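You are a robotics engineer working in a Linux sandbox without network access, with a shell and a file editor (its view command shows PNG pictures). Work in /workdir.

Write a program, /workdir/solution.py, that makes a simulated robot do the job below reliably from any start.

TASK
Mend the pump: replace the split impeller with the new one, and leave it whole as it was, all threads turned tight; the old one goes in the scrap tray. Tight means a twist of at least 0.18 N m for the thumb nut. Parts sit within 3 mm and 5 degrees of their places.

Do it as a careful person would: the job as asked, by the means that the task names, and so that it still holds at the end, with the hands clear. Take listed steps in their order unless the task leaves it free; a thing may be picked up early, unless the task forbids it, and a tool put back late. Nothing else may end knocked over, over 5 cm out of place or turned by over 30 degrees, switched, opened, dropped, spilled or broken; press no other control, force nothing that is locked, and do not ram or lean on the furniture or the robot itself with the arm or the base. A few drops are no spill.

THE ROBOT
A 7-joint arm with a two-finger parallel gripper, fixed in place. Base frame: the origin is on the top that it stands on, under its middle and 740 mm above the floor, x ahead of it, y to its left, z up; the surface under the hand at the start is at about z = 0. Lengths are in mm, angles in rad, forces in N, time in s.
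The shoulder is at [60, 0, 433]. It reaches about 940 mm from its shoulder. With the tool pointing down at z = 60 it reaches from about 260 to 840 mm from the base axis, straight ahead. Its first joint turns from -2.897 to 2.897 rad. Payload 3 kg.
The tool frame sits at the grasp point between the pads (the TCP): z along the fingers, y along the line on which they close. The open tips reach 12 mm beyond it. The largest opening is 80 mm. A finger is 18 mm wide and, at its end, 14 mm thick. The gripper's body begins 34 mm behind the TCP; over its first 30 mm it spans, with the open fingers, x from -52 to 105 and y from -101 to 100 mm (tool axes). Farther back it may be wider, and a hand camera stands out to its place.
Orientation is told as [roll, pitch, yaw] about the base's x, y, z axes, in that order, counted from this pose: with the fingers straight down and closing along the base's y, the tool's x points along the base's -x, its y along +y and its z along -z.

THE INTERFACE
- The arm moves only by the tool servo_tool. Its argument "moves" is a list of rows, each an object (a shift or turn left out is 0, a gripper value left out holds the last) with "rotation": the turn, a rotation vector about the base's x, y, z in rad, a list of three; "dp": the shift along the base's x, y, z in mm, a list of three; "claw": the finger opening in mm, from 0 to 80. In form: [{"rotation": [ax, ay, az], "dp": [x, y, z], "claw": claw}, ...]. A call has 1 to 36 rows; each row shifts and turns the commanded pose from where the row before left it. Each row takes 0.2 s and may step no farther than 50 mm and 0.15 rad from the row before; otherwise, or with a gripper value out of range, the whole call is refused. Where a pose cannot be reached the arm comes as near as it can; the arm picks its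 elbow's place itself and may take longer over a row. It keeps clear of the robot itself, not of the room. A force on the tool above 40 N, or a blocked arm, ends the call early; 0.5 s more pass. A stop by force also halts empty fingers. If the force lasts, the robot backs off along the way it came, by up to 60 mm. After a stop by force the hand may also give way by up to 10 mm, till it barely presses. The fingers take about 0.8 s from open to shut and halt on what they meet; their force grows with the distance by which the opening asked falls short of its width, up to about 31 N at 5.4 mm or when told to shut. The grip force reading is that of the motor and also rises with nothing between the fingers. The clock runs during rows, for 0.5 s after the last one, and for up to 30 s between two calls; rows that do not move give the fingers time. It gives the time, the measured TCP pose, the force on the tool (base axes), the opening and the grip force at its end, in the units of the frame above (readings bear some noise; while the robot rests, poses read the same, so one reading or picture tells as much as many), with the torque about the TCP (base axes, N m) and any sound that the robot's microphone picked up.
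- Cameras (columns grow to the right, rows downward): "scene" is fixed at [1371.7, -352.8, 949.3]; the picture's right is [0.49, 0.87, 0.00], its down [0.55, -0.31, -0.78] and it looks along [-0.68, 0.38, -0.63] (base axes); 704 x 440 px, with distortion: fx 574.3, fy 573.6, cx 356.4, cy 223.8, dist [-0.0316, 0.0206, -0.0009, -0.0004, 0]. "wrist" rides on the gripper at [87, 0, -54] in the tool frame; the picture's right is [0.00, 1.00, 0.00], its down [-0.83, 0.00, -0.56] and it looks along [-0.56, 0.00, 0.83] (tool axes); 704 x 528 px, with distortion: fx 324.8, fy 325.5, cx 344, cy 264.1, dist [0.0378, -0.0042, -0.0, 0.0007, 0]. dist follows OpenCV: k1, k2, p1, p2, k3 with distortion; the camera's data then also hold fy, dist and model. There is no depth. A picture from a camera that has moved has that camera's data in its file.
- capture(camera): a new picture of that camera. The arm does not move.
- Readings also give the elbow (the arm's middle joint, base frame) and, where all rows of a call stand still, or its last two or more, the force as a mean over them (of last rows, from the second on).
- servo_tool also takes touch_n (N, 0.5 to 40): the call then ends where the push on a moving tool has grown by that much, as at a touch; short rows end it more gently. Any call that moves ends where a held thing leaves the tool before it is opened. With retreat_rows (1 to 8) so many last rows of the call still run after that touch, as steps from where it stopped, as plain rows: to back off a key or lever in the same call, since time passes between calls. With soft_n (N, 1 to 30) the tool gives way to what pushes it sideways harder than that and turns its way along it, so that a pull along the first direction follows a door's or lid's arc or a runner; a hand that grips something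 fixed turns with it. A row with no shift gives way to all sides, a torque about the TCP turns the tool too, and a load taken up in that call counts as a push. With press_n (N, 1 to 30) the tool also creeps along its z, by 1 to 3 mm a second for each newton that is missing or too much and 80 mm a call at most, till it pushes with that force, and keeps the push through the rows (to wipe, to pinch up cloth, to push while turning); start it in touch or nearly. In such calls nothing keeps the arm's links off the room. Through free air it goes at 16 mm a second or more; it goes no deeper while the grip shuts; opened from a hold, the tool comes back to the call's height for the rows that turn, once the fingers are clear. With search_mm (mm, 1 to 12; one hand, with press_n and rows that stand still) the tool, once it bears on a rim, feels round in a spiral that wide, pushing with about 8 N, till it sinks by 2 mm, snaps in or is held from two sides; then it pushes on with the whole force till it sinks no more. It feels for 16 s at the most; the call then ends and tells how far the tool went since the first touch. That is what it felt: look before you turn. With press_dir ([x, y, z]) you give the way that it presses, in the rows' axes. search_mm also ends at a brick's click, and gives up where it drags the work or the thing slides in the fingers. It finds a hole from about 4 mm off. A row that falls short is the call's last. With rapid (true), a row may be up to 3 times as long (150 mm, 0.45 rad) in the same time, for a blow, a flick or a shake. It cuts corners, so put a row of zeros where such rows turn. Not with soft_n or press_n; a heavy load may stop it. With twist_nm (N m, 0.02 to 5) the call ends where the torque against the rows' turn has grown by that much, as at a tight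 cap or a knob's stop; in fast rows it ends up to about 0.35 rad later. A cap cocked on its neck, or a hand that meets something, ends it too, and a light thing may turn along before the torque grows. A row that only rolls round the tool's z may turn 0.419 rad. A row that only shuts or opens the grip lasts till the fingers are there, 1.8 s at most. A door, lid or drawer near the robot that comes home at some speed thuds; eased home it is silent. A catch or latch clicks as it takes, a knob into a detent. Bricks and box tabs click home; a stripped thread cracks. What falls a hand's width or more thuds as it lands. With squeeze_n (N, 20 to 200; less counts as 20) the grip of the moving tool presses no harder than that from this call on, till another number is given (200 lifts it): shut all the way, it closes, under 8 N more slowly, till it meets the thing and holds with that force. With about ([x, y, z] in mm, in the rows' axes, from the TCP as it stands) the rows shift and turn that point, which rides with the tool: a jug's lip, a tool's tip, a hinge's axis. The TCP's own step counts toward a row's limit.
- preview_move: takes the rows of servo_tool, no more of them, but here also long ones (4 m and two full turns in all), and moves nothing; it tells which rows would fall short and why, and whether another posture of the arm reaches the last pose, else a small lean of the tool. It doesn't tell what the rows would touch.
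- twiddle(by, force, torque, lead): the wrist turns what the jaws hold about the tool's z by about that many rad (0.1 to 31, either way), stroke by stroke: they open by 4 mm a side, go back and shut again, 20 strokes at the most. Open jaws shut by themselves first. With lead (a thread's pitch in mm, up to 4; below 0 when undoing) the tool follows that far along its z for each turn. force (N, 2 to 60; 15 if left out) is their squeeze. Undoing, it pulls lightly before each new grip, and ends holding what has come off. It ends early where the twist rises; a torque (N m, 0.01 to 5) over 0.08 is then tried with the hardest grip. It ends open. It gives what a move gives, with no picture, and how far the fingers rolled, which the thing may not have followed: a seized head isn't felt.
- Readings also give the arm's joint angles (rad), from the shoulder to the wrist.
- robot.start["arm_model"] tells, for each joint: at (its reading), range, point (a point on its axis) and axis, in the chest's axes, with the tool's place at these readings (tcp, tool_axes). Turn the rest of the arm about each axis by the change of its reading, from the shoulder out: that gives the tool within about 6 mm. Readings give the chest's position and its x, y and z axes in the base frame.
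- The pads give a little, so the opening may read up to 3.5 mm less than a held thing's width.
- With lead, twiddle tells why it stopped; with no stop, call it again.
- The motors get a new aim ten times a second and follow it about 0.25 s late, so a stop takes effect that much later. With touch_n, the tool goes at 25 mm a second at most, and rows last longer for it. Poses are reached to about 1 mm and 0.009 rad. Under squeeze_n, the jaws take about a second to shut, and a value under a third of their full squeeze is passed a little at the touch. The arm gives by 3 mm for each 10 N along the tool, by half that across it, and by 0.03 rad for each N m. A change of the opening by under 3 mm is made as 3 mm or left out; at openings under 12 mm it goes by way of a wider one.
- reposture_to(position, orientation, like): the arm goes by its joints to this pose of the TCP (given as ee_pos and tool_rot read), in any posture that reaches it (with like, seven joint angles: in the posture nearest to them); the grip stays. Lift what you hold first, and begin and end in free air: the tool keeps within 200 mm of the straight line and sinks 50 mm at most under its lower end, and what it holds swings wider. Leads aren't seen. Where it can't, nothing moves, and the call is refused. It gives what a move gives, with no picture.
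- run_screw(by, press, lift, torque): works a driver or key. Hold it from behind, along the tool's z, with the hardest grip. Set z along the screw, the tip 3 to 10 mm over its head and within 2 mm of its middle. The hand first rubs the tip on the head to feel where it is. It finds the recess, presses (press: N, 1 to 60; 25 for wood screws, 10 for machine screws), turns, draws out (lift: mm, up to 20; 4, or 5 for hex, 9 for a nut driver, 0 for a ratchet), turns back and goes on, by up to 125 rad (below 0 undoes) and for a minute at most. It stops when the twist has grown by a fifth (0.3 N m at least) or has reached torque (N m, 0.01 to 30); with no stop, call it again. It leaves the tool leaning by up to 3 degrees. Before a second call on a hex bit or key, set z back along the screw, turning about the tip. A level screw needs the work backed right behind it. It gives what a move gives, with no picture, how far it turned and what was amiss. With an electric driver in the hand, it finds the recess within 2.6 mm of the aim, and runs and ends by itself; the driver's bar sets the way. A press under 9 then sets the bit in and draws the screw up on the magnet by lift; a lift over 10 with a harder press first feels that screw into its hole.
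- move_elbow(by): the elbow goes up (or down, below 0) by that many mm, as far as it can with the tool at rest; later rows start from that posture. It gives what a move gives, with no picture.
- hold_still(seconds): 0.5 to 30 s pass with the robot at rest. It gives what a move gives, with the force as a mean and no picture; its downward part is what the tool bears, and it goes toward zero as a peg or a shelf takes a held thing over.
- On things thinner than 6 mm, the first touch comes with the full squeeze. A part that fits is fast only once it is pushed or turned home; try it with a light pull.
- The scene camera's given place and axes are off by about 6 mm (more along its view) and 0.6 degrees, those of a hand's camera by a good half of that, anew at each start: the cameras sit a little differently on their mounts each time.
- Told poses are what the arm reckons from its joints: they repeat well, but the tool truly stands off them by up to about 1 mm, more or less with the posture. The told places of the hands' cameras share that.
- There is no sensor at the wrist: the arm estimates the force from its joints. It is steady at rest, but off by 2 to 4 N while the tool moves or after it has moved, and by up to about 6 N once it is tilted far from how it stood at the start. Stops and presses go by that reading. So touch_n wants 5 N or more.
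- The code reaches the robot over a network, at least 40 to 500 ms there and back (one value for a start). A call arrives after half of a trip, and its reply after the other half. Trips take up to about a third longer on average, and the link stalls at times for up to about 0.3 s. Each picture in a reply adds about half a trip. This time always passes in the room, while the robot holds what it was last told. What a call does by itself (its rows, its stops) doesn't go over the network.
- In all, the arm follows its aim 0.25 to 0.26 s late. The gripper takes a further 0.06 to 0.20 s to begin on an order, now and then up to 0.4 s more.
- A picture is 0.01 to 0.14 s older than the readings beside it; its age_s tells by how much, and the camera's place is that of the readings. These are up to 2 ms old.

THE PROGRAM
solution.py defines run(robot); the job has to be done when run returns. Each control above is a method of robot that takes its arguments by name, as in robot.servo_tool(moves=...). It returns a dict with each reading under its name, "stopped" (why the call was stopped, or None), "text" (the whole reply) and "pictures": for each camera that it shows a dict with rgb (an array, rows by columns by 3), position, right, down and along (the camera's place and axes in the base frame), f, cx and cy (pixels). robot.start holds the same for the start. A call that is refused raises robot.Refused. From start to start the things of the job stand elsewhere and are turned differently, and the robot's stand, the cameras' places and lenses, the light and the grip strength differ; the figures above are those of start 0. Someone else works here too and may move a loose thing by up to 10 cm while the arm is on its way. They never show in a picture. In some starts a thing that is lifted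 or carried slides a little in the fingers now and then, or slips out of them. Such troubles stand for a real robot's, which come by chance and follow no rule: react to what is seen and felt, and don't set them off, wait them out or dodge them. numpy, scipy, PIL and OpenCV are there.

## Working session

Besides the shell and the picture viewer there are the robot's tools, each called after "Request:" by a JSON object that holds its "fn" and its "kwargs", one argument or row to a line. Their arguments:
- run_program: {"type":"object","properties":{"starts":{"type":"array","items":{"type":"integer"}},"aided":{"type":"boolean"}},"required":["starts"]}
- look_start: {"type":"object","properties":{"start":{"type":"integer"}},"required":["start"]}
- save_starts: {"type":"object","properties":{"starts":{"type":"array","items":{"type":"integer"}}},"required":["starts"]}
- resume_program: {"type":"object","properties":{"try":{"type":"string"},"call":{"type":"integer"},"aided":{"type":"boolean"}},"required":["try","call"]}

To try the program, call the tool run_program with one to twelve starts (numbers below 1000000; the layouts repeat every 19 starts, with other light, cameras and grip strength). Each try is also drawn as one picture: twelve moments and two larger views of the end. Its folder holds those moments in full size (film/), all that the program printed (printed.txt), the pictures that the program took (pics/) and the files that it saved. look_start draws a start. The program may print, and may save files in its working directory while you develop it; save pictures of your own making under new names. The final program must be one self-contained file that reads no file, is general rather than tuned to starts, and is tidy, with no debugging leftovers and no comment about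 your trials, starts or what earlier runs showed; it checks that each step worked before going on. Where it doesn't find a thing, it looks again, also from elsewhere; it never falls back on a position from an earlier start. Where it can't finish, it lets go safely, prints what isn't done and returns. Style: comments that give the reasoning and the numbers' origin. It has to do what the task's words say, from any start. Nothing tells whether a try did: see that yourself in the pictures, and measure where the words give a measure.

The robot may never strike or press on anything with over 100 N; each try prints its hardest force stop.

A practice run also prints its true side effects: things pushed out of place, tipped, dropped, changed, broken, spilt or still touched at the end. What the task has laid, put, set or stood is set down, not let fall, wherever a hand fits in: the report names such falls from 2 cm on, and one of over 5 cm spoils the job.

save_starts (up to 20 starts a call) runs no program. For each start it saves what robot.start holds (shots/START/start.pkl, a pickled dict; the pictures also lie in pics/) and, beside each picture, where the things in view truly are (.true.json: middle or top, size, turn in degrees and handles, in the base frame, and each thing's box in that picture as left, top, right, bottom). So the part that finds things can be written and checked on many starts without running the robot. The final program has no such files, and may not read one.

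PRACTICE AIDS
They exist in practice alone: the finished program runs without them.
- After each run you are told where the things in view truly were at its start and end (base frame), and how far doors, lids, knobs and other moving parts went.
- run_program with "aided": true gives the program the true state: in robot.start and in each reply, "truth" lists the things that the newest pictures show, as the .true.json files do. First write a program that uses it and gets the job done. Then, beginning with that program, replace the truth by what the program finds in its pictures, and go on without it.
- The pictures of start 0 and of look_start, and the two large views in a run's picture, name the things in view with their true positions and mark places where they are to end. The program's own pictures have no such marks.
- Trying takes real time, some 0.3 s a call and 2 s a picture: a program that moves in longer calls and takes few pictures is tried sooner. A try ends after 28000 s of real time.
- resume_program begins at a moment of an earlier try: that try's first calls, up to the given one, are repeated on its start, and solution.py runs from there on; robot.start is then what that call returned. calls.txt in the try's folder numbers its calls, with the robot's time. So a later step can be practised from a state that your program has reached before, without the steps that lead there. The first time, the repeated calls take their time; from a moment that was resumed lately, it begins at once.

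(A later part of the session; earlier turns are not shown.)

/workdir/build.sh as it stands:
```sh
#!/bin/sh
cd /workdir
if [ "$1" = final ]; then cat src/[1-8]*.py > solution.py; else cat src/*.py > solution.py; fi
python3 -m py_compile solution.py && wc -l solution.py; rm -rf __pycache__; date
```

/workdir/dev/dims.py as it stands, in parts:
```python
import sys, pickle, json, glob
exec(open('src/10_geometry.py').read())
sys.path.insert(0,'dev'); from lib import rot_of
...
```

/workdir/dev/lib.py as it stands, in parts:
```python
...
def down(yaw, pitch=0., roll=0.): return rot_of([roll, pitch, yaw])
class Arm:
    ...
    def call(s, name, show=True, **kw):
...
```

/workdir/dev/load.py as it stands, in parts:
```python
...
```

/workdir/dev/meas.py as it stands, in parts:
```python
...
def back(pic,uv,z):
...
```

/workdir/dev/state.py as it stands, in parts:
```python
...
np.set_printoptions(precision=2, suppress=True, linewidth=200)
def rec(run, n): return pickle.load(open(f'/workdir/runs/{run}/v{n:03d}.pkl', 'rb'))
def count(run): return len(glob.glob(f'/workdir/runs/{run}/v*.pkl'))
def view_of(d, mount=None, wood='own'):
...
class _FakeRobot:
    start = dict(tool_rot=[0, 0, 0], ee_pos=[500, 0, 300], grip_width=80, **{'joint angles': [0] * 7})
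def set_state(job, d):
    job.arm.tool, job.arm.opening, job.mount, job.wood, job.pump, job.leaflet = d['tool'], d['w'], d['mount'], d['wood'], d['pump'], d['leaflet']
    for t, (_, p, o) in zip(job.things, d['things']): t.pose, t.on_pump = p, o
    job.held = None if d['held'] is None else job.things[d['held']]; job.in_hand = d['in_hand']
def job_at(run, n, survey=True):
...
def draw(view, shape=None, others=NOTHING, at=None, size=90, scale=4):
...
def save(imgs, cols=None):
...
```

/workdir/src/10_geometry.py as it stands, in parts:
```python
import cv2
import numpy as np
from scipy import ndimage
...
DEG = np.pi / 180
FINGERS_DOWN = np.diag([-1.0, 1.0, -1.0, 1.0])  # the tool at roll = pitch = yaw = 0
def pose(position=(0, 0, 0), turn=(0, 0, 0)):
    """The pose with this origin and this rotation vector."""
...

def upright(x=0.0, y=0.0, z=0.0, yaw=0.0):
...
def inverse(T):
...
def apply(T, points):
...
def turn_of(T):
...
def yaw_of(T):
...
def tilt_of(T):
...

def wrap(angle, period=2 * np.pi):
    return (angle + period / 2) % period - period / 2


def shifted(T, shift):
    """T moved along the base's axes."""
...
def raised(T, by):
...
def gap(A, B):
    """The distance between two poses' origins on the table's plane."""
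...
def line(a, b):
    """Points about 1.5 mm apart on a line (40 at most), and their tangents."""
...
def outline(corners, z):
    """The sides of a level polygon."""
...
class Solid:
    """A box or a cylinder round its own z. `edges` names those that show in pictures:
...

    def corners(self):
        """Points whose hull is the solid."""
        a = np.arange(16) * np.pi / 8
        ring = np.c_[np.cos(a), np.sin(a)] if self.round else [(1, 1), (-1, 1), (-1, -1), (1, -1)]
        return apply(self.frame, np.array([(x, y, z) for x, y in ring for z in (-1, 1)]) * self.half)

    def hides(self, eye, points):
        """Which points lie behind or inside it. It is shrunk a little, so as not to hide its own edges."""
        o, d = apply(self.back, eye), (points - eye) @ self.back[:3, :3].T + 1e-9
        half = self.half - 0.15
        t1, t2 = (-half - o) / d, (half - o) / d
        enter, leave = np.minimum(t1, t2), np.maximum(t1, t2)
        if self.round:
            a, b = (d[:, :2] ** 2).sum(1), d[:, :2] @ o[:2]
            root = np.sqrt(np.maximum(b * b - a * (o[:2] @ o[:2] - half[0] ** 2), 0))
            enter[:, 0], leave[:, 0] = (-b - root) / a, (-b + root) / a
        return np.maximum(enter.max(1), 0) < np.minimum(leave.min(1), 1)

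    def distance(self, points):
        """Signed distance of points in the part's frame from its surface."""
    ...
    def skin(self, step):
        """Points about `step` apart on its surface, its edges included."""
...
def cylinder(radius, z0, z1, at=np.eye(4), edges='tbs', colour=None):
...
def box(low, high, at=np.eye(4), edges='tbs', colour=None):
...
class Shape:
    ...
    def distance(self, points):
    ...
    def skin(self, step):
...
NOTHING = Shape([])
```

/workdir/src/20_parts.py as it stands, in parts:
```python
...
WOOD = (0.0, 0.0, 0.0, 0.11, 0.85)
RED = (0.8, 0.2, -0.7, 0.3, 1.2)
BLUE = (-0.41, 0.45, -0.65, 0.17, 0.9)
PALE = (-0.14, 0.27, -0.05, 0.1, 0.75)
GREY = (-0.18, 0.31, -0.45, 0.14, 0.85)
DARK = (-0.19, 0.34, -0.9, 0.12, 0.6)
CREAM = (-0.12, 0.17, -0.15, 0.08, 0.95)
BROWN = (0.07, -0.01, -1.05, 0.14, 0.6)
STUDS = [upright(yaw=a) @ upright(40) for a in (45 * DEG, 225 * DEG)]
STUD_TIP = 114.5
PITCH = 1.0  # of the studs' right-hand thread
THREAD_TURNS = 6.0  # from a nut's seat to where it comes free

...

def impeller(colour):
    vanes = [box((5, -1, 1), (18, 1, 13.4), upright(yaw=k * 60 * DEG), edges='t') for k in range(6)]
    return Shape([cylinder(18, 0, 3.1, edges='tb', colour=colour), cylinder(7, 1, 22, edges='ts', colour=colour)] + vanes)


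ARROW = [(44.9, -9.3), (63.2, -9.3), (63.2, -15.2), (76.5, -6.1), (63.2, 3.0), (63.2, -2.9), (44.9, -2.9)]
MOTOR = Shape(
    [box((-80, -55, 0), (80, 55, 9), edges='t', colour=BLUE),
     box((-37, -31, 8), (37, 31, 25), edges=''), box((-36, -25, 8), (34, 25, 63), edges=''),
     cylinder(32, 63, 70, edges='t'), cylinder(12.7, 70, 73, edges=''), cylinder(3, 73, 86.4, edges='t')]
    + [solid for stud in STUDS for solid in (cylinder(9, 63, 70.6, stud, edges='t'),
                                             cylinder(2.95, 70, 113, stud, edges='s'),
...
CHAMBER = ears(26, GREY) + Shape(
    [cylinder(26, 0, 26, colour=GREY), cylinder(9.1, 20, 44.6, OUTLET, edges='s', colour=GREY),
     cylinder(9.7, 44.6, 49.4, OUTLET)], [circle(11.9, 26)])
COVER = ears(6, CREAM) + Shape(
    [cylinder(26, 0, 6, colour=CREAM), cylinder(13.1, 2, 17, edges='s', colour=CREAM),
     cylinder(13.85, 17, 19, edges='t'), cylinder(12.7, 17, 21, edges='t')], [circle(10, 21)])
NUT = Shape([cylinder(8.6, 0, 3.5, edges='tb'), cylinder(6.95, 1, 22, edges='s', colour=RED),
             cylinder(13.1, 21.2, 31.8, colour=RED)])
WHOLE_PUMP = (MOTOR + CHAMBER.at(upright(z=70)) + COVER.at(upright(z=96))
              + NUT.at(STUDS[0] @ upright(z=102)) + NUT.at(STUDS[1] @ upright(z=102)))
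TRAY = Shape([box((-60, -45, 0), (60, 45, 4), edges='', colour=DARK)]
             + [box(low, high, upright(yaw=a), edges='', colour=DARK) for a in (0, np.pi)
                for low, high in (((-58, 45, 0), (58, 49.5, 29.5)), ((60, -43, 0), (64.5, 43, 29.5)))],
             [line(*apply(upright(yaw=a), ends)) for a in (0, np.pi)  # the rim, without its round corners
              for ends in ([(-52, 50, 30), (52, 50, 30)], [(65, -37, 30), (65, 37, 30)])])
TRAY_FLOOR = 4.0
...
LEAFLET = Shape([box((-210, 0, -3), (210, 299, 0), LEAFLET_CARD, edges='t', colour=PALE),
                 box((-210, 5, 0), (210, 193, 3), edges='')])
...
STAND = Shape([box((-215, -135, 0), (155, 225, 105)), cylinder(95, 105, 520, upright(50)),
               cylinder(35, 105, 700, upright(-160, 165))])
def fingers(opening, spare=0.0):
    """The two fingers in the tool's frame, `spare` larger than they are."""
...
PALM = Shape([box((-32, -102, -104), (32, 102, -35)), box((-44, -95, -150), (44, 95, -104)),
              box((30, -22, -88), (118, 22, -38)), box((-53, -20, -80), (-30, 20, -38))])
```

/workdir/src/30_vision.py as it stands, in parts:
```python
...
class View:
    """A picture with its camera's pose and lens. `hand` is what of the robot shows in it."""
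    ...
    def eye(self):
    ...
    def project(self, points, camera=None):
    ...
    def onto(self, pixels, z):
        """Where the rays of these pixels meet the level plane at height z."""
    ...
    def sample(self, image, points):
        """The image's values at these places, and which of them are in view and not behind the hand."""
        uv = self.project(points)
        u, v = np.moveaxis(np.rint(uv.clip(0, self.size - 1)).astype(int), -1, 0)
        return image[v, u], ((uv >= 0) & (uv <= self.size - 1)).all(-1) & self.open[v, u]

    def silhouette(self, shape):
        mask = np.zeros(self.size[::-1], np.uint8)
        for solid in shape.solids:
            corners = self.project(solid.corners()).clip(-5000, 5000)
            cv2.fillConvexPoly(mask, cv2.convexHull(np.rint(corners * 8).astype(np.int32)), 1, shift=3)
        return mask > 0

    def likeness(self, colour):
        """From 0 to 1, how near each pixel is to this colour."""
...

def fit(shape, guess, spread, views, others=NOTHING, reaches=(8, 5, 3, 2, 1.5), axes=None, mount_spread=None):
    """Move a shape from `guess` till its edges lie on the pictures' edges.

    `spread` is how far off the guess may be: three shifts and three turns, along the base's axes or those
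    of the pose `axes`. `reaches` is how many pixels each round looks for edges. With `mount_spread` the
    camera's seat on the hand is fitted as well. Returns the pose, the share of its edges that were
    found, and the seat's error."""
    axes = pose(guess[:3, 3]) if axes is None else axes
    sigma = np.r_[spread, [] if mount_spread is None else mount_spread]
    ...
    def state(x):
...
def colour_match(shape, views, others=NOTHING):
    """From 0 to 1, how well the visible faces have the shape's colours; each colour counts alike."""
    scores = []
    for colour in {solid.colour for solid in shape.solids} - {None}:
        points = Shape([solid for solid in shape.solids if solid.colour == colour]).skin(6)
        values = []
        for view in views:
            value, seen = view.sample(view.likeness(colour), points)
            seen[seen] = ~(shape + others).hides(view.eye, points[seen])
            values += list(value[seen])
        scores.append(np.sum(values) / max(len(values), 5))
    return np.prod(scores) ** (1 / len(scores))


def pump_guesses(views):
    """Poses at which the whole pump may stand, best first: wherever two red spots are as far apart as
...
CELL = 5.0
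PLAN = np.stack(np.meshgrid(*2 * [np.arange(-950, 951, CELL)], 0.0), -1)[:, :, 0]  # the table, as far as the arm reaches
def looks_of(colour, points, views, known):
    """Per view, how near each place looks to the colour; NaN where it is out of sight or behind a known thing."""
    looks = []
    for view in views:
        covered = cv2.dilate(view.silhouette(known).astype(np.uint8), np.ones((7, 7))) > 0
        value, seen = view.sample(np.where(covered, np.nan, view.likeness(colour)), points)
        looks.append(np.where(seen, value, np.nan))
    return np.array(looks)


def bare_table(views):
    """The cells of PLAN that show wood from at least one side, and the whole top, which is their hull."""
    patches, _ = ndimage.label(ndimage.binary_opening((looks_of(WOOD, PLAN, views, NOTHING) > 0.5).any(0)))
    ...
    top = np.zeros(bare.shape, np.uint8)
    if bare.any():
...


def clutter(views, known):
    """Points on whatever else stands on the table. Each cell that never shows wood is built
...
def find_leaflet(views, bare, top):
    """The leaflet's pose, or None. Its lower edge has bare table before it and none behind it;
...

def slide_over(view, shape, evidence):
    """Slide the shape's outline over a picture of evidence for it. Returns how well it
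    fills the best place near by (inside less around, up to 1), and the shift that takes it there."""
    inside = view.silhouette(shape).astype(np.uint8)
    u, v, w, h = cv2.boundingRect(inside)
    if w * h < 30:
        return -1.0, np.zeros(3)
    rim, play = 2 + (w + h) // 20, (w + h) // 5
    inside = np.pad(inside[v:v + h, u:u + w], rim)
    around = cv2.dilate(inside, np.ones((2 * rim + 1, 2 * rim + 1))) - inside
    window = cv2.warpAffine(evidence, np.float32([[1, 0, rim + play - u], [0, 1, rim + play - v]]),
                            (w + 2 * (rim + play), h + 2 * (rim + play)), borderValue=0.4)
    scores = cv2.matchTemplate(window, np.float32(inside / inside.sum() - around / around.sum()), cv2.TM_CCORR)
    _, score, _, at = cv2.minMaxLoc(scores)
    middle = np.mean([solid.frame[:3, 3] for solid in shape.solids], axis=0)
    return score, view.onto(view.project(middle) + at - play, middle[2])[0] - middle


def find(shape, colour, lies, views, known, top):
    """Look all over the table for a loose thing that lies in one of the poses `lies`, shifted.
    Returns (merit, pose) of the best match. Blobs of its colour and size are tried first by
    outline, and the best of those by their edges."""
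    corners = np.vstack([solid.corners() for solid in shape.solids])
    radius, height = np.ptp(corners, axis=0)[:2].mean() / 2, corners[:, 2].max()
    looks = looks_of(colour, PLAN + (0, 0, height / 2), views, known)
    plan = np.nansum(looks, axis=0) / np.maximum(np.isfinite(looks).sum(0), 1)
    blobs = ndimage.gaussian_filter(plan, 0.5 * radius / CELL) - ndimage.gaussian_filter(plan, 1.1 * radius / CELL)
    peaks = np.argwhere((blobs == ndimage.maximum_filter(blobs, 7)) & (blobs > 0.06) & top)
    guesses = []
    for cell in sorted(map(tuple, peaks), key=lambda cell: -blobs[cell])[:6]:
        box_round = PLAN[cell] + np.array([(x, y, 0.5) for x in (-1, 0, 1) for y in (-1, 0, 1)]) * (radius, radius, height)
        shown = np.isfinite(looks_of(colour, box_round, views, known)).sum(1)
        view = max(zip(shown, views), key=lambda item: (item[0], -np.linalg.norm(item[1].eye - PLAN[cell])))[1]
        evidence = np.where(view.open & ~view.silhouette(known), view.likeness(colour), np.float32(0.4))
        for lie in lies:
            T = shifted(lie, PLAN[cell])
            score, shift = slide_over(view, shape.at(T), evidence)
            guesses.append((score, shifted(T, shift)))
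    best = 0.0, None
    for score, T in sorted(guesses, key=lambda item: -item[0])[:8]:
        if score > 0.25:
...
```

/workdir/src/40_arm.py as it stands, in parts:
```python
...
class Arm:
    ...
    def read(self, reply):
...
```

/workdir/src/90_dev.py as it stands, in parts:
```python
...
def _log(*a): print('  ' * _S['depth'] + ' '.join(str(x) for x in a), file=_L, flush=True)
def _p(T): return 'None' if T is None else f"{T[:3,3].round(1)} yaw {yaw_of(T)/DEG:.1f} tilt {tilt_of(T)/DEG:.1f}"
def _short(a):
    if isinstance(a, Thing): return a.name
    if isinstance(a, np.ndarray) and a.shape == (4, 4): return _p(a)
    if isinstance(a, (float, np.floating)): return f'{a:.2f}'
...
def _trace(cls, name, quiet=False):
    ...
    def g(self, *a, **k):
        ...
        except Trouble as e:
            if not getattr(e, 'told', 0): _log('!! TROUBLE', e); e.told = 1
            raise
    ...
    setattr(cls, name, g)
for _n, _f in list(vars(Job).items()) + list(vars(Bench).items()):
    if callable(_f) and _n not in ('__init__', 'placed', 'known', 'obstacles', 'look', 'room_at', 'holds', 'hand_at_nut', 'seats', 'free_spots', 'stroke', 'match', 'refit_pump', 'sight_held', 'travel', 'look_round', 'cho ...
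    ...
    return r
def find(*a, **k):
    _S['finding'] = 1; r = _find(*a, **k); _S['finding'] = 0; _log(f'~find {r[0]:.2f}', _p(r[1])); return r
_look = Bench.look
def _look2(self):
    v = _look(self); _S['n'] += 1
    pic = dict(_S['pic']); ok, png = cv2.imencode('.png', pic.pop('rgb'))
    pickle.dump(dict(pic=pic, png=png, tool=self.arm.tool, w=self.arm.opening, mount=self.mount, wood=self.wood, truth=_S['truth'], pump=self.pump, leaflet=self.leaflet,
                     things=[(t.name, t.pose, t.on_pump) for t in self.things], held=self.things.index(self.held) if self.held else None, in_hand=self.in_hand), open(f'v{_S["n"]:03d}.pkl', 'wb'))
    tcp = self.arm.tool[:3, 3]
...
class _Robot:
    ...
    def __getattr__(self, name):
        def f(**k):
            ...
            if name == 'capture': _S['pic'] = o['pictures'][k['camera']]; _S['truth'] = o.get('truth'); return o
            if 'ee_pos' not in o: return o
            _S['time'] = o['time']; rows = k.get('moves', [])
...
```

View /workdir/dev/m.png

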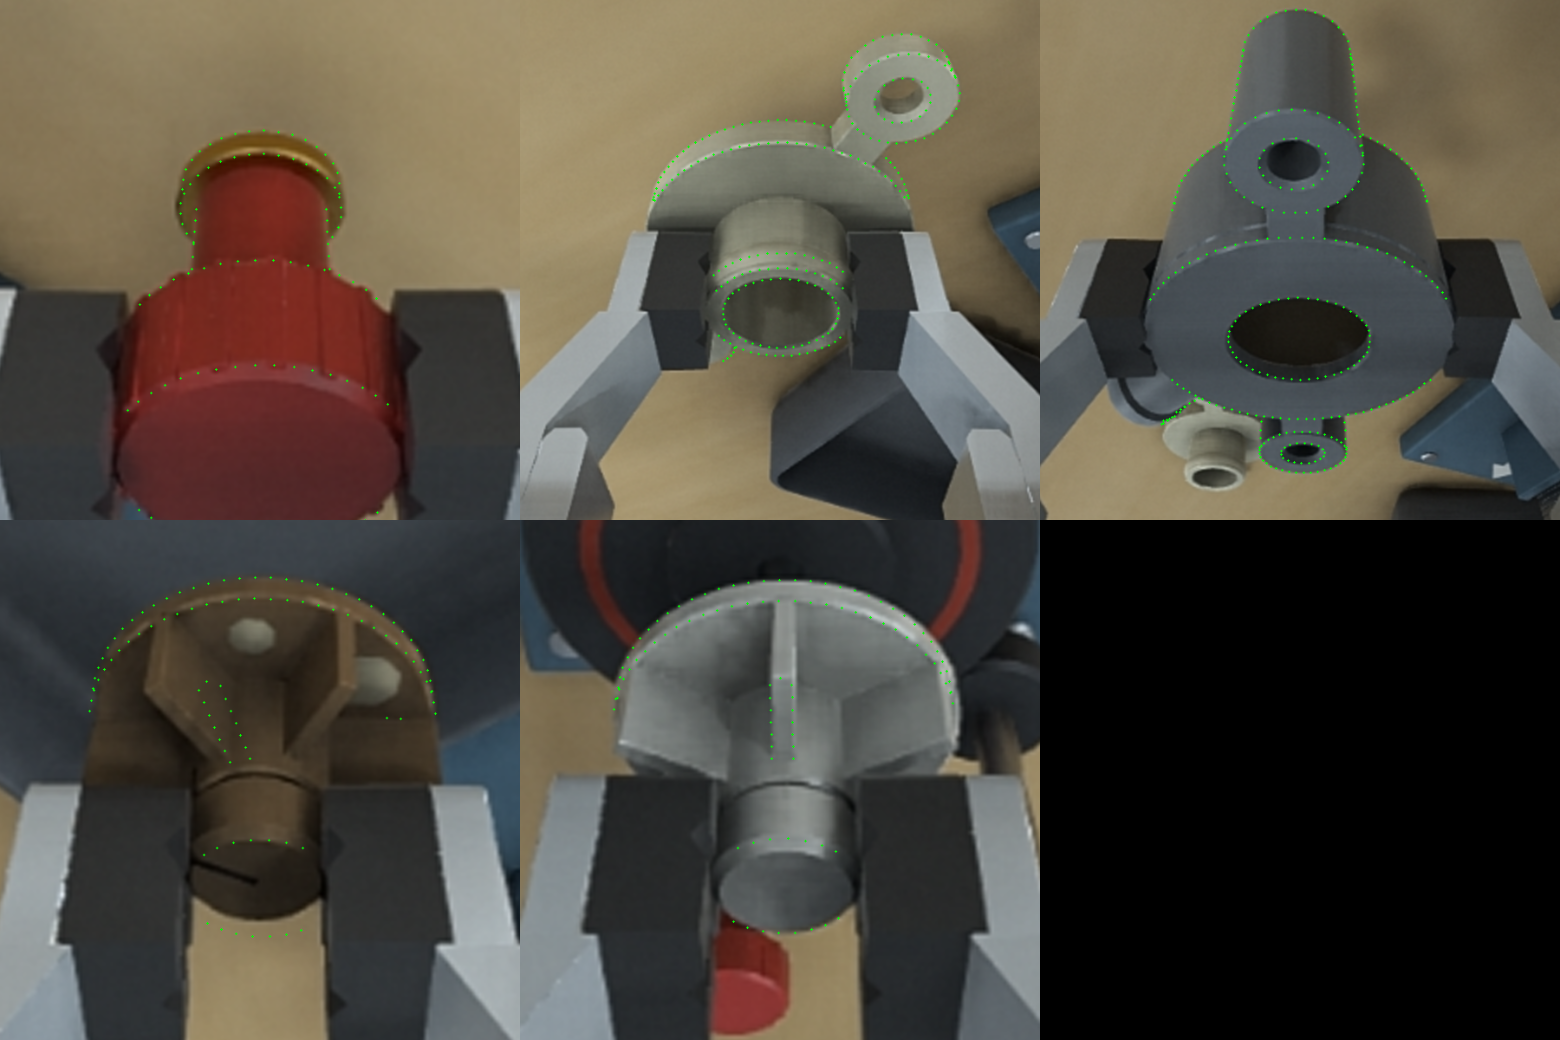

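```bash
cd /workdir && grep -A3 'choose_grasp(split\|choose_goal(split' runs/018_start0/log.txt | grep 'choose\|LOOK' | cut -c1-130; cat > dev/t10.py <<'E'
exec(open('/workdir/dev/state.py').read())
data = []
for run in ['018_start0'] + [f'019_start{k}' for k in range(1, 13)]:
    prev = None
    for n in range(9, count(run) + 1):
        d = rec(run, n); first = d['held'] in (4, 5) and prev != d['held']; prev = d['held']
        if first and tilt_of(d['tool'] @ FINGERS_DOWN) < 0.2 and tilt_of(d['tool'] @ d['in_hand']) < 0.1:
            j = job_at(run, n, False); v = view_of(d); v.hand = fingers(d['w'], 1.5).at(d['tool']); data.append((j, v, d))
def model(R=18, t=3.1, vr=18, vt=13.4, vw=1, hub=7, top=22, tr=6.3, e='tsb'):
    vanes = [box((5, -vw, t), (vr, vw, vt), upright(yaw=k * 60 * DEG), edges=e) for k in range(6)]
    return Shape([cylinder(R, 0, t, edges='tb'), cylinder(hub, 1, top - 0.7, edges='s'), cylinder(tr, 20, top, edges='t')] + vanes)
def score(m):
    r = []
    for j, v, d in data:
        T, f, _ = fit(m, d['tool'] @ j.in_hand, (2, .7, 3, .002, .002, .03), [v], NOTHING, (6, 4, 3, 2, 1.5), axes=d['tool'])
        r.append([f, *(inverse(d['tool']) @ T - j.in_hand)[:3, 3], d['held']])
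    r = np.array(r); return r
for k in (dict(), dict(R=17.7, vr=17.7), dict(R=18, vr=17.3), dict(R=17.7, vr=17.3, t=2.6), dict(R=18, vr=17.5, t=2.6), dict(vr=17.5, vt=13), dict(vr=17.5, vt=14), dict(vr=17.5, tr=6), dict(vr=17.5, tr=6.6), dict(vr=17.5, e='ts'), dict(vr=17.5, vw=1.2), dict(vr=17.5, vw=.8)):
    r = score(model(**k)); print(k, 'old', r[r[:, 4] == 4].mean(0)[:4], r[r[:, 4] == 4].std(0)[1:4], 'new', r[r[:, 4] == 5].mean(0)[:4], r[r[:, 4] == 5].std(0)[1:4])
m = model(vr=17.5)
save([draw(v, m.at(d['tool'] @ j.in_hand), at=(d['tool'] @ j.in_hand)[:3, 3] + (0, 0, 10), size=75, scale=3) for j, v, d in data[:6]], 3)
E
python3 dev/t10.py
```

```text
          choose_grasp(split impeller) -> [ 0.   0.  26.2] yaw -135.0 tilt 180.0
          LOOK 25 (call 148) T: split impeller [550.0, 145.0] z [73.0, 95.0] yaw 0.0 tilt 0
        choose_goal(split impeller) -> [695.4 193.3   4. ] yaw 120.0 tilt 0.0
          LOOK 27 (call 158) T: split impeller [695.0, 194.0] z [61.0, 84.0] yaw 138.0 tilt 1
{} old [ 0.67 -1.07  0.12  0.39] [0.32 0.29 0.61] new [ 0.7   0.12  0.34 -0.45] [0.87 0.45 0.37]
{'R': 17.7, 'vr': 17.7} old [ 0.64 -0.08  0.08 -0.4 ] [0.62 0.31 0.84] new [ 0.7   0.8   0.28 -1.45] [0.69 0.51 0.44]
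{'R': 18, 'vr': 17.3} old [ 0.6  -0.99  0.1   0.28] [0.35 0.3  0.5 ] new [ 0.63  0.19  0.35 -0.6 ] [1.18 0.34 0.74]
{'R': 17.7, 'vr': 17.3, 't': 2.6} old [ 0.52  0.18  0.06 -0.68] [0.76 0.28 0.78] new [ 0.61  1.19  0.21 -1.48] [0.98 0.55 1.19]
{'R': 18, 'vr': 17.5, 't': 2.6} old [ 0.52 -0.43  0.14 -0.34] [0.51 0.31 0.56] new [ 0.63  0.47  0.31 -0.96] [1.16 0.33 0.74]
{'vr': 17.5, 'vt': 13} old [ 0.62 -0.72  0.13 -0.02] [0.5  0.34 0.71] new [ 0.64  0.49  0.41 -0.99] [0.87 0.41 0.56]
{'vr': 17.5, 'vt': 14} old [ 0.58 -0.67  0.08 -0.09] [0.56 0.33 0.78] new [ 0.62  0.57  0.4  -1.02] [0.87 0.42 0.46]
{'vr': 17.5, 'tr': 6} old [ 0.65 -0.86  0.1   0.14] [0.32 0.3  0.62] new [ 0.7   0.26  0.38 -0.59] [1.07 0.48 0.48]
{'vr': 17.5, 'tr': 6.6} old [ 0.6  -1.38  0.07  0.74] [0.5  0.26 0.53] new [ 0.62 -0.39  0.29  0.09] [1.38 0.34 0.98]
{'vr': 17.5, 'e': 'ts'} old [ 0.65 -0.86  0.1   0.13] [0.53 0.31 0.76] new [ 0.65  0.62  0.38 -1.07] [1.02 0.42 0.56]
{'vr': 17.5, 'vw': 1.2} old [ 0.59 -0.42  0.15 -0.4 ] [0.46 0.33 0.77] new [ 0.63  0.68  0.42 -1.21] [0.89 0.44 0.48]
{'vr': 17.5, 'vw': 0.8} old [ 0.58 -0.89  0.12  0.18] [0.46 0.34 0.72] new [ 0.61  0.08  0.35 -0.39] [1.15 0.46 0.76]
```

View /workdir/dev/m.png

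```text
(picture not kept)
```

```bash
cd /workdir && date && cp -r src src_v1 && python3 - <<'E'
p='src/10_geometry.py'; s=open(p).read()
s=s.replace('''import cv2
import numpy as np''','''from collections import namedtuple

import cv2
import numpy as np''')
s=s.replace('''def wrap(angle''','''def lean_of(tool):
    """How far the fingers point away from straight down."""
    return tilt_of(tool @ FINGERS_DOWN)


def levelled(T):
    return upright(*T[:3, 3], yaw_of(T))


def wrap(angle''')
s=s.replace('''    def hides(self, eye, points):
        hidden = np.zeros''','''    def corners(self):
        return np.vstack([s.corners() for s in self.solids])

    def hides(self, eye, points):
        hidden = np.zeros''')
open(p,'w').write(s)

p='src/20_parts.py'; s=open(p).read()
i=s.index('def impeller'); j=s.index('ARROW =')
s=s[:i]+'''def impeller(colour):
    return Shape([cylinder(18, 0, 3.1, edges='tb', colour=colour), cylinder(7, 1, 21.3, edges='s', colour=colour),
                  cylinder(6.3, 20, 22, edges='t')]
                 + [box((5, -1, 3.1), (18, 1, 13.4), upright(yaw=k * 60 * DEG)) for k in range(6)])


'''+s[j:]
s=s.replace("PALE = (-0.14, 0.27, -0.05, 0.1, 0.75)","PALE = (-0.14, 0.27, -0.2, 0.11, 0.9)")
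open(p,'w').write(s)

p='src/30_vision.py'; s=open(p).read()
s=s.replace('''        """The image's values at these places, and which of them are in view and not behind the hand."""
        uv = self.project(points)
        u, v = np.moveaxis(np.rint(uv.clip(0, self.size - 1)).astype(int), -1, 0)
        return image[v, u], ((uv >= 0) & (uv <= self.size - 1)).all(-1) & self.open[v, u]

    def silhouette(self, shape):
''','''        """The image's values at these places; NaN for those out of view or behind the hand."""
        uv = self.project(points)
        u, v = np.moveaxis(np.rint(uv.clip(0, self.size - 1)).astype(int), -1, 0)
        return np.where(((uv >= 0) & (uv <= self.size - 1)).all(-1) & self.open[v, u], image[v, u], np.nan)

    def silhouette(self, shape, rim=0):
''')
s=s.replace("        return mask > 0\n","        return (cv2.dilate(mask, np.ones((2 * rim + 1, 2 * rim + 1))) if rim else mask) > 0\n")
i=s.index("        values = []\n"); j=s.index("    return np.prod(scores)")
s=s[:i]+'''        values = np.array([view.sample(view.likeness(colour), points) for view in views])
        values[[(shape + others).hides(view.eye, points) for view in views], ] = np.nan
        scores.append(np.nansum(values) / max(np.isfinite(values).sum(), 5))
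'''.replace("values[[(shape + others).hides(view.eye, points) for view in views], ] = np.nan","values[np.array([(shape + others).hides(view.eye, points) for view in views])] = np.nan")+s[j:]
i=s.index("    looks = []\n"); j=s.index("def bare_table")
s=s[:i]+'''    return np.array([view.sample(np.where(view.silhouette(known, 3), np.nan, view.likeness(colour)), points)
                     for view in views])


'''+s[j:]
i=s.index("def slide_over")
s=s[:i]+'''def slide_over(view, shape, evidence):
    """Slide the shape's outline over a picture of evidence for it. Returns how well it fills
    the best place near by (inside less around, up to 1), and by how many pixels it has to move."""
    inside = view.silhouette(shape).astype(np.uint8)
    u, v, w, h = cv2.boundingRect(inside)
    if w * h < 30:
        return 0.0, np.zeros(2)
    rim, play = 2 + (w + h) // 20, (w + h) // 5
    inside = np.pad(inside[v:v + h, u:u + w], rim)
    around = cv2.dilate(inside, np.ones((2 * rim + 1, 2 * rim + 1))) - inside
    window = cv2.warpAffine(evidence, np.float32([[1, 0, rim + play - u], [0, 1, rim + play - v]]),
                            (w + 2 * (rim + play), h + 2 * (rim + play)), flags=cv2.INTER_NEAREST, borderValue=np.nan)
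    pattern = np.float32(inside / inside.sum() - around / around.sum())
    _, score, _, at = cv2.minMaxLoc(cv2.matchTemplate(np.nan_to_num(window, nan=0.4), pattern, cv2.TM_CCORR))
    return score, np.subtract(at, play)


def meet(views, pixels, z, spread):
    """The point that these pixels show, if it lies within about `spread` of height z."""
    at, above = (np.array([view.onto(pixel, z + up)[0] for view, pixel in zip(views, pixels)]) for up in (0, 1))
    slope = above - at
    apart, spreading = at - at.mean(0), slope - slope.mean(0)
    rise = -(apart * spreading).sum() / ((spreading ** 2).sum() + (2 / spread) ** 2)  # a ray is good to 2 mm
    return (at + rise * slope).mean(0)


def outline_guesses(thing, lies, spread, area, views, known, blind):
    """Where in `area` a thing may be, if it has one of the poses `lies` but for a shift: (score, pose), best first.

    On the table, all that isn't wood speaks for it; in front of `known` things, only its colour; and what
    `blind` covers tells nothing. Blobs of its size are picked on the plan and then tried with its outline."""
    evidence = [np.where(view.silhouette(known, 3), view.likeness(thing.colour), 1 - view.likeness(WOOD)) for view in views]
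    for view, picture in zip(views, evidence):
        picture[view.silhouette(blind, 3) | ~view.open] = np.nan
    level = PLAN + (0, 0, apply(lies[0], thing.middle)[2])
    looks = np.array([view.sample(picture, level) for view, picture in zip(views, evidence)])
    plan = np.nansum(looks, axis=0) / np.maximum(np.isfinite(looks).sum(0), 1)
    blobs = np.subtract(*(ndimage.gaussian_filter(plan, share * thing.radius / CELL) for share in (0.5, 1.1)))
    peaks = np.argwhere((blobs == ndimage.maximum_filter(blobs, 7)) & (blobs > 0.06) & area)
    guesses = []
    for cell in sorted(map(tuple, peaks), key=lambda cell: -blobs[cell])[:6]:
        square = level[cell] + np.mgrid[-1:2, -1:2, :1].reshape(3, -1).T * thing.radius
        shown = [np.isfinite(view.sample(picture, square)).sum() for view, picture in zip(views, evidence)]
        best = sorted((k for k in range(len(views)) if shown[k] >= max(shown) - 2),
                      key=lambda k: (-shown[k], np.linalg.norm(views[k].eye - level[cell])))[:3]
        for lie in lies:
            T = shifted(lie, PLAN[cell])
            shape, middle = thing.shape.at(T), apply(T, thing.middle)
            scores, moves = zip(*(slide_over(views[k], shape, evidence[k]) for k in best))
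            if np.mean(scores) > 0.2:
                pixels = [views[k].project(middle) + move for k, move in zip(best, moves)]
                guesses.append((np.mean(scores), shifted(T, meet([views[k] for k in best], pixels, middle[2], spread) - middle)))
    return sorted(guesses, key=lambda item: -item[0])
'''
open(p,'w').write(s)
E
cat > src/40_arm.py <<'E'


# --------------------------------------------------------------------------
# Moving
# --------------------------------------------------------------------------

class Trouble(Exception):
    """A step did not go as it should."""


SHOULDER = np.array([60.0, 0.0, 433.0])
# The hand's twist is its yaw against the direction in which the arm points. The last joint
# lets it go from -2.08 to 3.65 rad; 0.3 is kept free at each end for the elbow's wandering.
TWIST_MIDDLE, TWIST_SPAN = 0.785, 2.56
HIGH = 380.0  # at this height of the TCP the hand clears everything, the 265 mm tall leaflet too
STILL = {'dp': [0, 0, 0]}


def stance(tool):
    """A tool pose as (radius, direction, height, twist, lean about x, lean about y). Straight lines
    in these numbers go round the robot, and never through the last joint's stop."""
    x, y, _ = tool[:3, 3] - SHOULDER
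    lean = np.cross((0, 0, 1), -tool[:3, 2]) / np.sinc(lean_of(tool) / np.pi)
    direction = np.arctan2(y, x)
    twist = yaw_of(pose(turn=-lean) @ tool @ FINGERS_DOWN) - direction
    return np.array([np.hypot(x, y), direction, tool[2, 3], wrap(twist - TWIST_MIDDLE) + TWIST_MIDDLE, *lean[:2]])


def twist_of(tool):
    return stance(tool)[3]


def bearing(T):
    """The radius and direction of a place, seen from the shoulder."""
    return stance(pose(T[:3, 3]) @ FINGERS_DOWN)[:2]


def tool_at(radius, direction, height, twist, lean_x=0.0, lean_y=0.0):
    at = SHOULDER[0] + radius * np.cos(direction), radius * np.sin(direction), height
    return pose(at, (lean_x, lean_y, 0)) @ upright(yaw=direction + twist) @ FINGERS_DOWN


def wrist_of(tool):
    """The wrist's middle: by the arm's model, 207 mm behind the TCP and 88 mm in toward the robot."""
    along = tool[:3, 2]
    outward = np.cross(along, np.cross((0, 0, 1), tool[:3, 3] - SHOULDER))
    return tool[:3, 3] - 207 * along - 88 * outward / np.linalg.norm(outward)


def within_reach(tool):
    """The arm's two long links hold the wrist from 212 to 719 mm off the shoulder.
    Leaning by more than 55 degrees would bring the wrist down on the table."""
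    return (lean_of(tool) < 55 * DEG and 200 < np.linalg.norm(wrist_of(tool) - SHOULDER) < 708
            and abs(twist_of(tool) - TWIST_MIDDLE) < TWIST_SPAN)


def rows_along(poses, stride=40.0, turn=0.14):
    """servo_tool's rows through these poses: at most `stride` mm and `turn` rad each."""
    rows = []
    for a, b in zip(poses, poses[1:]):
        shift, rotation = b[:3, 3] - a[:3, 3], turn_of(b @ inverse(a))
        n = max(1, int(np.ceil(max(np.linalg.norm(shift) / stride, np.linalg.norm(rotation) / turn))))
        rows += [{'dp': list(shift / n), 'rotation': list(rotation / n)}] * n
    return rows


def between(A, B):
    """Poses from A to B, evenly spaced in stance and about one row apart."""
    a, b = stance(A), stance(B)
    length = np.linalg.norm([b[0] - a[0], (b[1] - a[1]) * max(a[0], b[0]), b[2] - a[2]])
    turn = abs(b[1] + b[3] - a[1] - a[3]) + np.linalg.norm(b[4:] - a[4:])
    n = max(1, int(np.ceil(max(length / 38, turn / 0.135))))
    return [tool_at(*c) for c in np.linspace(a, b, n + 1)]


def clearance(tool, opening, points, load=NOTHING):
    """How much room the hand has to these points and to the table, beyond what it should have: 1.5 mm for
    the fingers and their load, whose places are known well, and 9 mm for the body and the wrist (3 mm to
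    the table, which is known exactly). What the fingers lack counts fourfold, so that -5 still means clear."""
    near = points[np.abs(points - tool[:3, 3]).max(1) < 330]
    own = np.vstack([apply(inverse(tool), near), [0, 0, 500]])
    own = own[(np.abs(own[:, :2]).max(1) < 150) & (own[:, 2] > -190)]
    tips, wrist = fingers(opening), wrist_of(tool)
    low_tips, low_body = (apply(tool, shape.corners())[:, 2].min() for shape in (tips, PALM))
    fine = min((tips + load).distance(own).min(), low_tips, low_body - 1.5) - 1.5
    round_wrist = min(np.linalg.norm(near - wrist, axis=1).min(initial=500) - 100, wrist[2] - 65)
    return min(4 * fine, min(PALM.distance(own).min(), round_wrist) - 9)


class Arm:
    def __init__(self, robot):
        self.robot = robot
        self.read(robot.start)

    def read(self, reply):
        turn = Rotation.from_euler('xyz', reply['tool_rot']).as_rotvec()
        self.tool = pose(reply['ee_pos'], turn) @ FINGERS_DOWN
        self.opening, self.torque = reply['grip_width'], reply['moment'][2]

    def run(self, rows, **options):
        """Send rows, 36 a call. Returns why they were stopped, or None."""
        for k in range(0, len(rows), 36):
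            try:
                reply = self.robot.servo_tool(moves=rows[k:k + 36], **options)
            except self.robot.Refused as refusal:
                raise Trouble(f'a move was refused ({refusal})')
            self.read(reply)
            if reply['stopped']:
                return reply['stopped']
        return None

    def can_reach(self, tool):
        """within_reach() is only rough for a leaning hand, so then the robot is asked."""
        if lean_of(tool) < 0.3:
            return True
        above = raised(tool, 120)
        way = between(self.tool, above)[:-1:3] + [above, tool]
        return 'fall short' not in self.robot.preview_move(moves=rows_along(way, 1000, 3))['text']

    def follow(self, *legs, stride=40.0):
        """Go through free air along lists of poses, halting between them so that no corner is cut."""
        rows, last = [], self.tool
        for leg in filter(None, legs):
            rows += rows_along([last] + leg, stride) + [STILL]
            last = leg[-1]
        stopped = self.run(rows + [STILL])
        off = inverse(last) @ self.tool
        if stopped or np.linalg.norm(off[:3, 3]) > 20 or np.linalg.norm(turn_of(off)) > 0.15:
            raise Trouble(f'the arm did not get where it was sent ({stopped or "out of reach"})')

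    def trim(self, goal):
        """A short move that ends on the goal. The joints stick by up to 1 mm, so it is tried again."""
        for _ in range(3):
            self.follow([goal])
            if np.linalg.norm(self.tool[:3, 3] - goal[:3, 3]) < 0.6:
                break

    def feel(self, goal, stride=2.5, touch=12):
        """Go slowly toward the goal, and stop at a touch. The force reading wanders by 4 N while the
        arm moves, so less than 10 N would stop it in mid-air. Returns how far it fell short."""
        self.run(rows_along([self.tool, goal], stride), touch_n=touch)
        return np.linalg.norm(goal[:3, 3] - self.tool[:3, 3])

    def grip(self, opening):
        self.run([{'claw': opening}])

    def roll(self, angle, rise=0.0, first=(), step=0.4, **options):
        """After the rows `first`, turn the hand about the vertical. A row that only rolls may turn 0.419 rad."""
        n = max(1, int(np.ceil(abs(angle) / step)))
        stopped = self.run(list(first) + [{'rotation': [0, 0, angle / n], 'dp': [0, 0, rise / n]}] * n, **options)
        if stopped:
            raise Trouble(f'the hand was stopped in turning ({stopped})')
E
cat > src/50_bench.py <<'E'


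# --------------------------------------------------------------------------
# What is where
# --------------------------------------------------------------------------

Grasp = namedtuple('Grasp', 'pose width')  # the tool's pose in a part's frame, and the part's width there
SPARE = 17.0  # the fingers open this much wider than what they take


class Thing:
    """Something loose. It looks the same after a turn by `period` (0: by any angle)."""

    def __init__(self, name, shape, colour, period):
        self.name, self.shape, self.colour, self.period = name, shape, colour, period
        self.skin, self.corners = shape.skin(4), shape.corners()
        size = np.ptp(self.corners, axis=0)
        self.radius, self.middle = size[:2].mean() / 2, np.array([0, 0, size[2] / 2])
        self.pose, self.lost = None, True  # while it is lost, the pose tells where to start looking

    def rested(self, T, place):
        """T shifted so that the thing rests on this place."""
        return shifted(T, place - np.r_[apply(T, self.middle)[:2], apply(T, self.corners)[:, 2].min()])

    def lies(self, tilt=0, floor=0.0):
        """Poses in which it rests on a floor at the origin, tilted by so many degrees in any direction."""
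        flat = tilt in (0, 180)
        spins = np.arange(0, max(self.period, 1e-3), (12 if flat else 30) * DEG)
        return [self.rested(upright(yaw=yaw * DEG) @ pose(turn=(0, tilt * DEG, 0)) @ upright(yaw=spin), (0, 0, floor))
                for spin in spins for yaw in ([0] if flat else range(0, 360, 20))]


class Part(Thing):
    """A part of the pump. `seat` is its place in the pump's frame, and `entry` how far above that it comes
    off its studs or shaft. It is taken by its `head`, or by its `foot` when it lies upside down: each is
    the TCP's height on it and its width there. `ways` are the hand's usual yaws on it, in degrees."""

    def __init__(self, name, shape, colour, period, seat, entry, head, foot, ways=range(0, 360, 30)):
        super().__init__(name, shape, colour, period)
        self.seat, self.entry, self.head, self.foot, self.ways = seat, entry, head, foot, ways

    def grasps(self, pitch=0.0, turns=(0,), backs=(0,)):
        """Grasps with the hand pitched to either side about the line between its pads,
        turned off the usual ways by `turns` and drawn back by `backs`."""
        height, width = self.foot
        if pitch < 100 * DEG:  # the tips' lowest corner stays as high as in a straight grasp
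            height, width = self.head[0] + 9.5 * np.sin(pitch) - 12 * (1 - np.cos(pitch)), self.head[1]
        return [Grasp(upright(z=height, yaw=(way + turn) * DEG) @ FINGERS_DOWN @ pose(turn=(0, side, 0))
                      @ upright(z=-back), width)
                for way in self.ways for turn in turns for side in {pitch, -pitch} for back in backs]

    def allows(self, grasp):
        """Whether the hand can shut there without meeting the rest of the part."""
        hand = fingers(grasp.width) + fingers(grasp.width + SPARE) + PALM
        return hand.distance(apply(inverse(grasp.pose), self.skin)).min() > 0.2


class Bench:
    """The robot's picture of the table, and the looking and moving that keep it true."""

    def __init__(self, robot):
        self.robot, self.arm = robot, Arm(robot)
        self.mount, self.wood = np.eye(4), None  # the hand camera's seat, and the table's tone in it
        self.pump = self.leaflet = None
        self.bare = self.top = None  # the cells of PLAN that are free, and those on the table
        self.fixed = STAND.skin(12)  # points on all that is to stay where it is
        self.held = self.in_hand = None
        # The fingertips reach 12 mm past the TCP. Each grip keeps them just clear of what lies below:
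        # the cover's pipe (nuts), the cover's disc, the motor's top (chamber) and the vanes.
        self.nuts = [Part('thumb nut', NUT, RED, 0, stud @ upright(z=102), 12.5, (29.5, 26), (2, 17.2))
                     for stud in STUDS]
        self.cover = Part('inlet cover', COVER, CREAM, np.pi, upright(z=96), 18.5, (20, 26.5), (1, 52),
                          (15, 45, 75, 195, 225, 255))
        self.chamber = Part('pump chamber', CHAMBER, GREY, 2 * np.pi, upright(z=70), 44.5, (22, 52), (4, 52),
                            (20, 45, 200, 225))
        self.old, self.new = (Part(name, impeller(colour), colour, 60 * DEG, upright(z=73), 13.4, (26.6, 14), (1, 36))
                              for name, colour in (('split impeller', BROWN), ('new impeller', PALE)))
        self.tray = Thing('scrap tray', TRAY, DARK, np.pi)
        self.things = self.nuts + [self.cover, self.chamber, self.old, self.new, self.tray]

    # ---- what is known

    def placed(self, without=None):
        return [thing for thing in self.things if not thing.lost and thing not in (without, self.held)]

    def load(self):
        """The held part's shape in the tool's frame."""
        return self.held.shape.at(self.in_hand) if self.held else NOTHING

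    def known(self, without=None):
        """The shapes of all that is known, where it is."""
        shapes = [thing.shape.at(thing.pose) for thing in self.placed(without)] + [MOTOR.at(self.pump)]
        if self.leaflet is not None:
            shapes.append(LEAFLET.at(self.leaflet))
        if self.held is not without:
            shapes.append(self.load().at(self.arm.tool))
        return sum(shapes, NOTHING)

    def obstacles(self, without=None):
        return np.vstack([self.fixed] + [apply(thing.pose, thing.skin) for thing in self.placed(without)])

    def is_on_pump(self, thing):
        return gap(thing.pose, self.pump) < 65 and thing.pose[2, 3] > 55

    def off_seat(self, part):
        """The part's pose, told from its seat."""
        return inverse(self.pump @ part.seat) @ part.pose

    def is_home(self, part):
        """Within the 3 mm and 5 degrees asked for, less what the pictures may be off."""
        off = self.off_seat(part)
        spin = abs(wrap(yaw_of(off), part.period)) if part.period else 0
        return np.hypot(*off[:2, 3]) < 2.3 and abs(off[2, 3]) < 2 and max(tilt_of(off), spin) < 4 * DEG

    def is_in_tray(self, thing):
        x, y, z = apply(inverse(self.tray.pose) @ thing.pose, thing.middle)
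        return abs(x) < 52 and abs(y) < 37 and z < 28

    # ---- getting about

    def travel(self, goal):
        """Go up, across and down to the goal, no higher than leaves 8 mm of extra room all the way. Across,
        hand and load stay above anything loose (a cotton reel is 56 mm tall), wherever it has been moved to.
        A load goes at 100 mm/s: should it slip out, it then lands near by and mostly on its foot."""
        start, points, load = self.arm.tool, self.obstacles(), self.load()
        routes = []
        for height in np.arange(min(max(start[2, 3], goal[2, 3], 100), 400), 420, 20):
            across = between(raised(start, height - start[2, 3]), raised(goal, height - goal[2, 3]))
            routes.append((min(clearance(T, self.arm.opening, points, load) for T in across), across))
            if routes[-1][0] > 8:
                break
        room, across = max(routes, key=lambda item: item[0])
        if room < 0:
            raise Trouble('there is no free way for the hand')
        self.arm.follow(across[:1], across[1:], [goal], stride=20 if self.held else 40)

    def look(self, hiding=NOTHING):
        """A picture of the hand's camera. Until its seat is known, the fingers may show 2.5 mm off."""
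        picture = self.robot.capture(camera='wrist')['pictures']['wrist']
        hand = fingers(self.arm.opening, 2.5 if self.pump is None else 1.5) + hiding
        view = View(picture, hand.at(self.arm.tool), self.mount, self.wood)
        if self.wood is not None:
            self.wood = view.wood
        return view

    def look_round(self, radius, direction, height):
        """Four pictures, a quarter turn of the hand apart; from higher up if the hand has no room to turn."""
        twists, points, radius = [-1.55, 0.0, 1.57, 3.1], self.obstacles(), np.clip(radius, 325, 720)
        if twist_of(self.arm.tool) > TWIST_MIDDLE:
            twists.reverse()
        while height < HIGH and any(clearance(tool_at(radius, direction, height, twist), self.arm.opening, points,
                                              self.load()) < 10 for twist in np.arange(0, 6.3, 0.3)):
            height += 20
        views = []
        for twist in twists:
            self.travel(tool_at(radius, direction, height, twist))
            views.append(self.look(self.load()))
        return views

    # ---- the first look over the table

    def survey(self):
        """Find the pump, settle the camera's seat on it, and map the table."""
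        arm, pictures = self.arm, self.robot.start['pictures']
        first = [View(pictures['scene']), View(pictures['wrist'], fingers(arm.opening, 2.5).at(arm.tool))]
        hints = [bearing(T) for score, T in pump_guesses(first)[:1] if score > 0.35]
        for radius, direction in hints + [(600, a) for a in (0.3, 1.1, 1.9, -0.5, -1.3)]:
            # Off the pump's axis, so that these views and the near ones don't all turn about one line.
            views = self.look_round(radius + (70 if radius < 470 else -70), direction, HIGH)
            if any(score > 0.35 and self.calibrate([guess], views, (10, 10, 8, 8, 6, 6, 4, 4, 3, 2))
                   for score, guess in pump_guesses(views)[:4]):
                break
        else:
            raise Trouble('the pump was not found')
        self.wood = np.median([view.wood for view in views], axis=0)
        views += self.look_round(*bearing(self.pump), 215)
        # Only the outlet and the arrow tell the pump's front from its back.
        if not self.calibrate([self.pump, self.pump @ upright(yaw=np.pi)], views, (6, 6, 4, 3, 2, 1.5)):
            raise Trouble('the pump does not look as it should')
        for part in self.nuts + [self.cover, self.chamber, self.old]:
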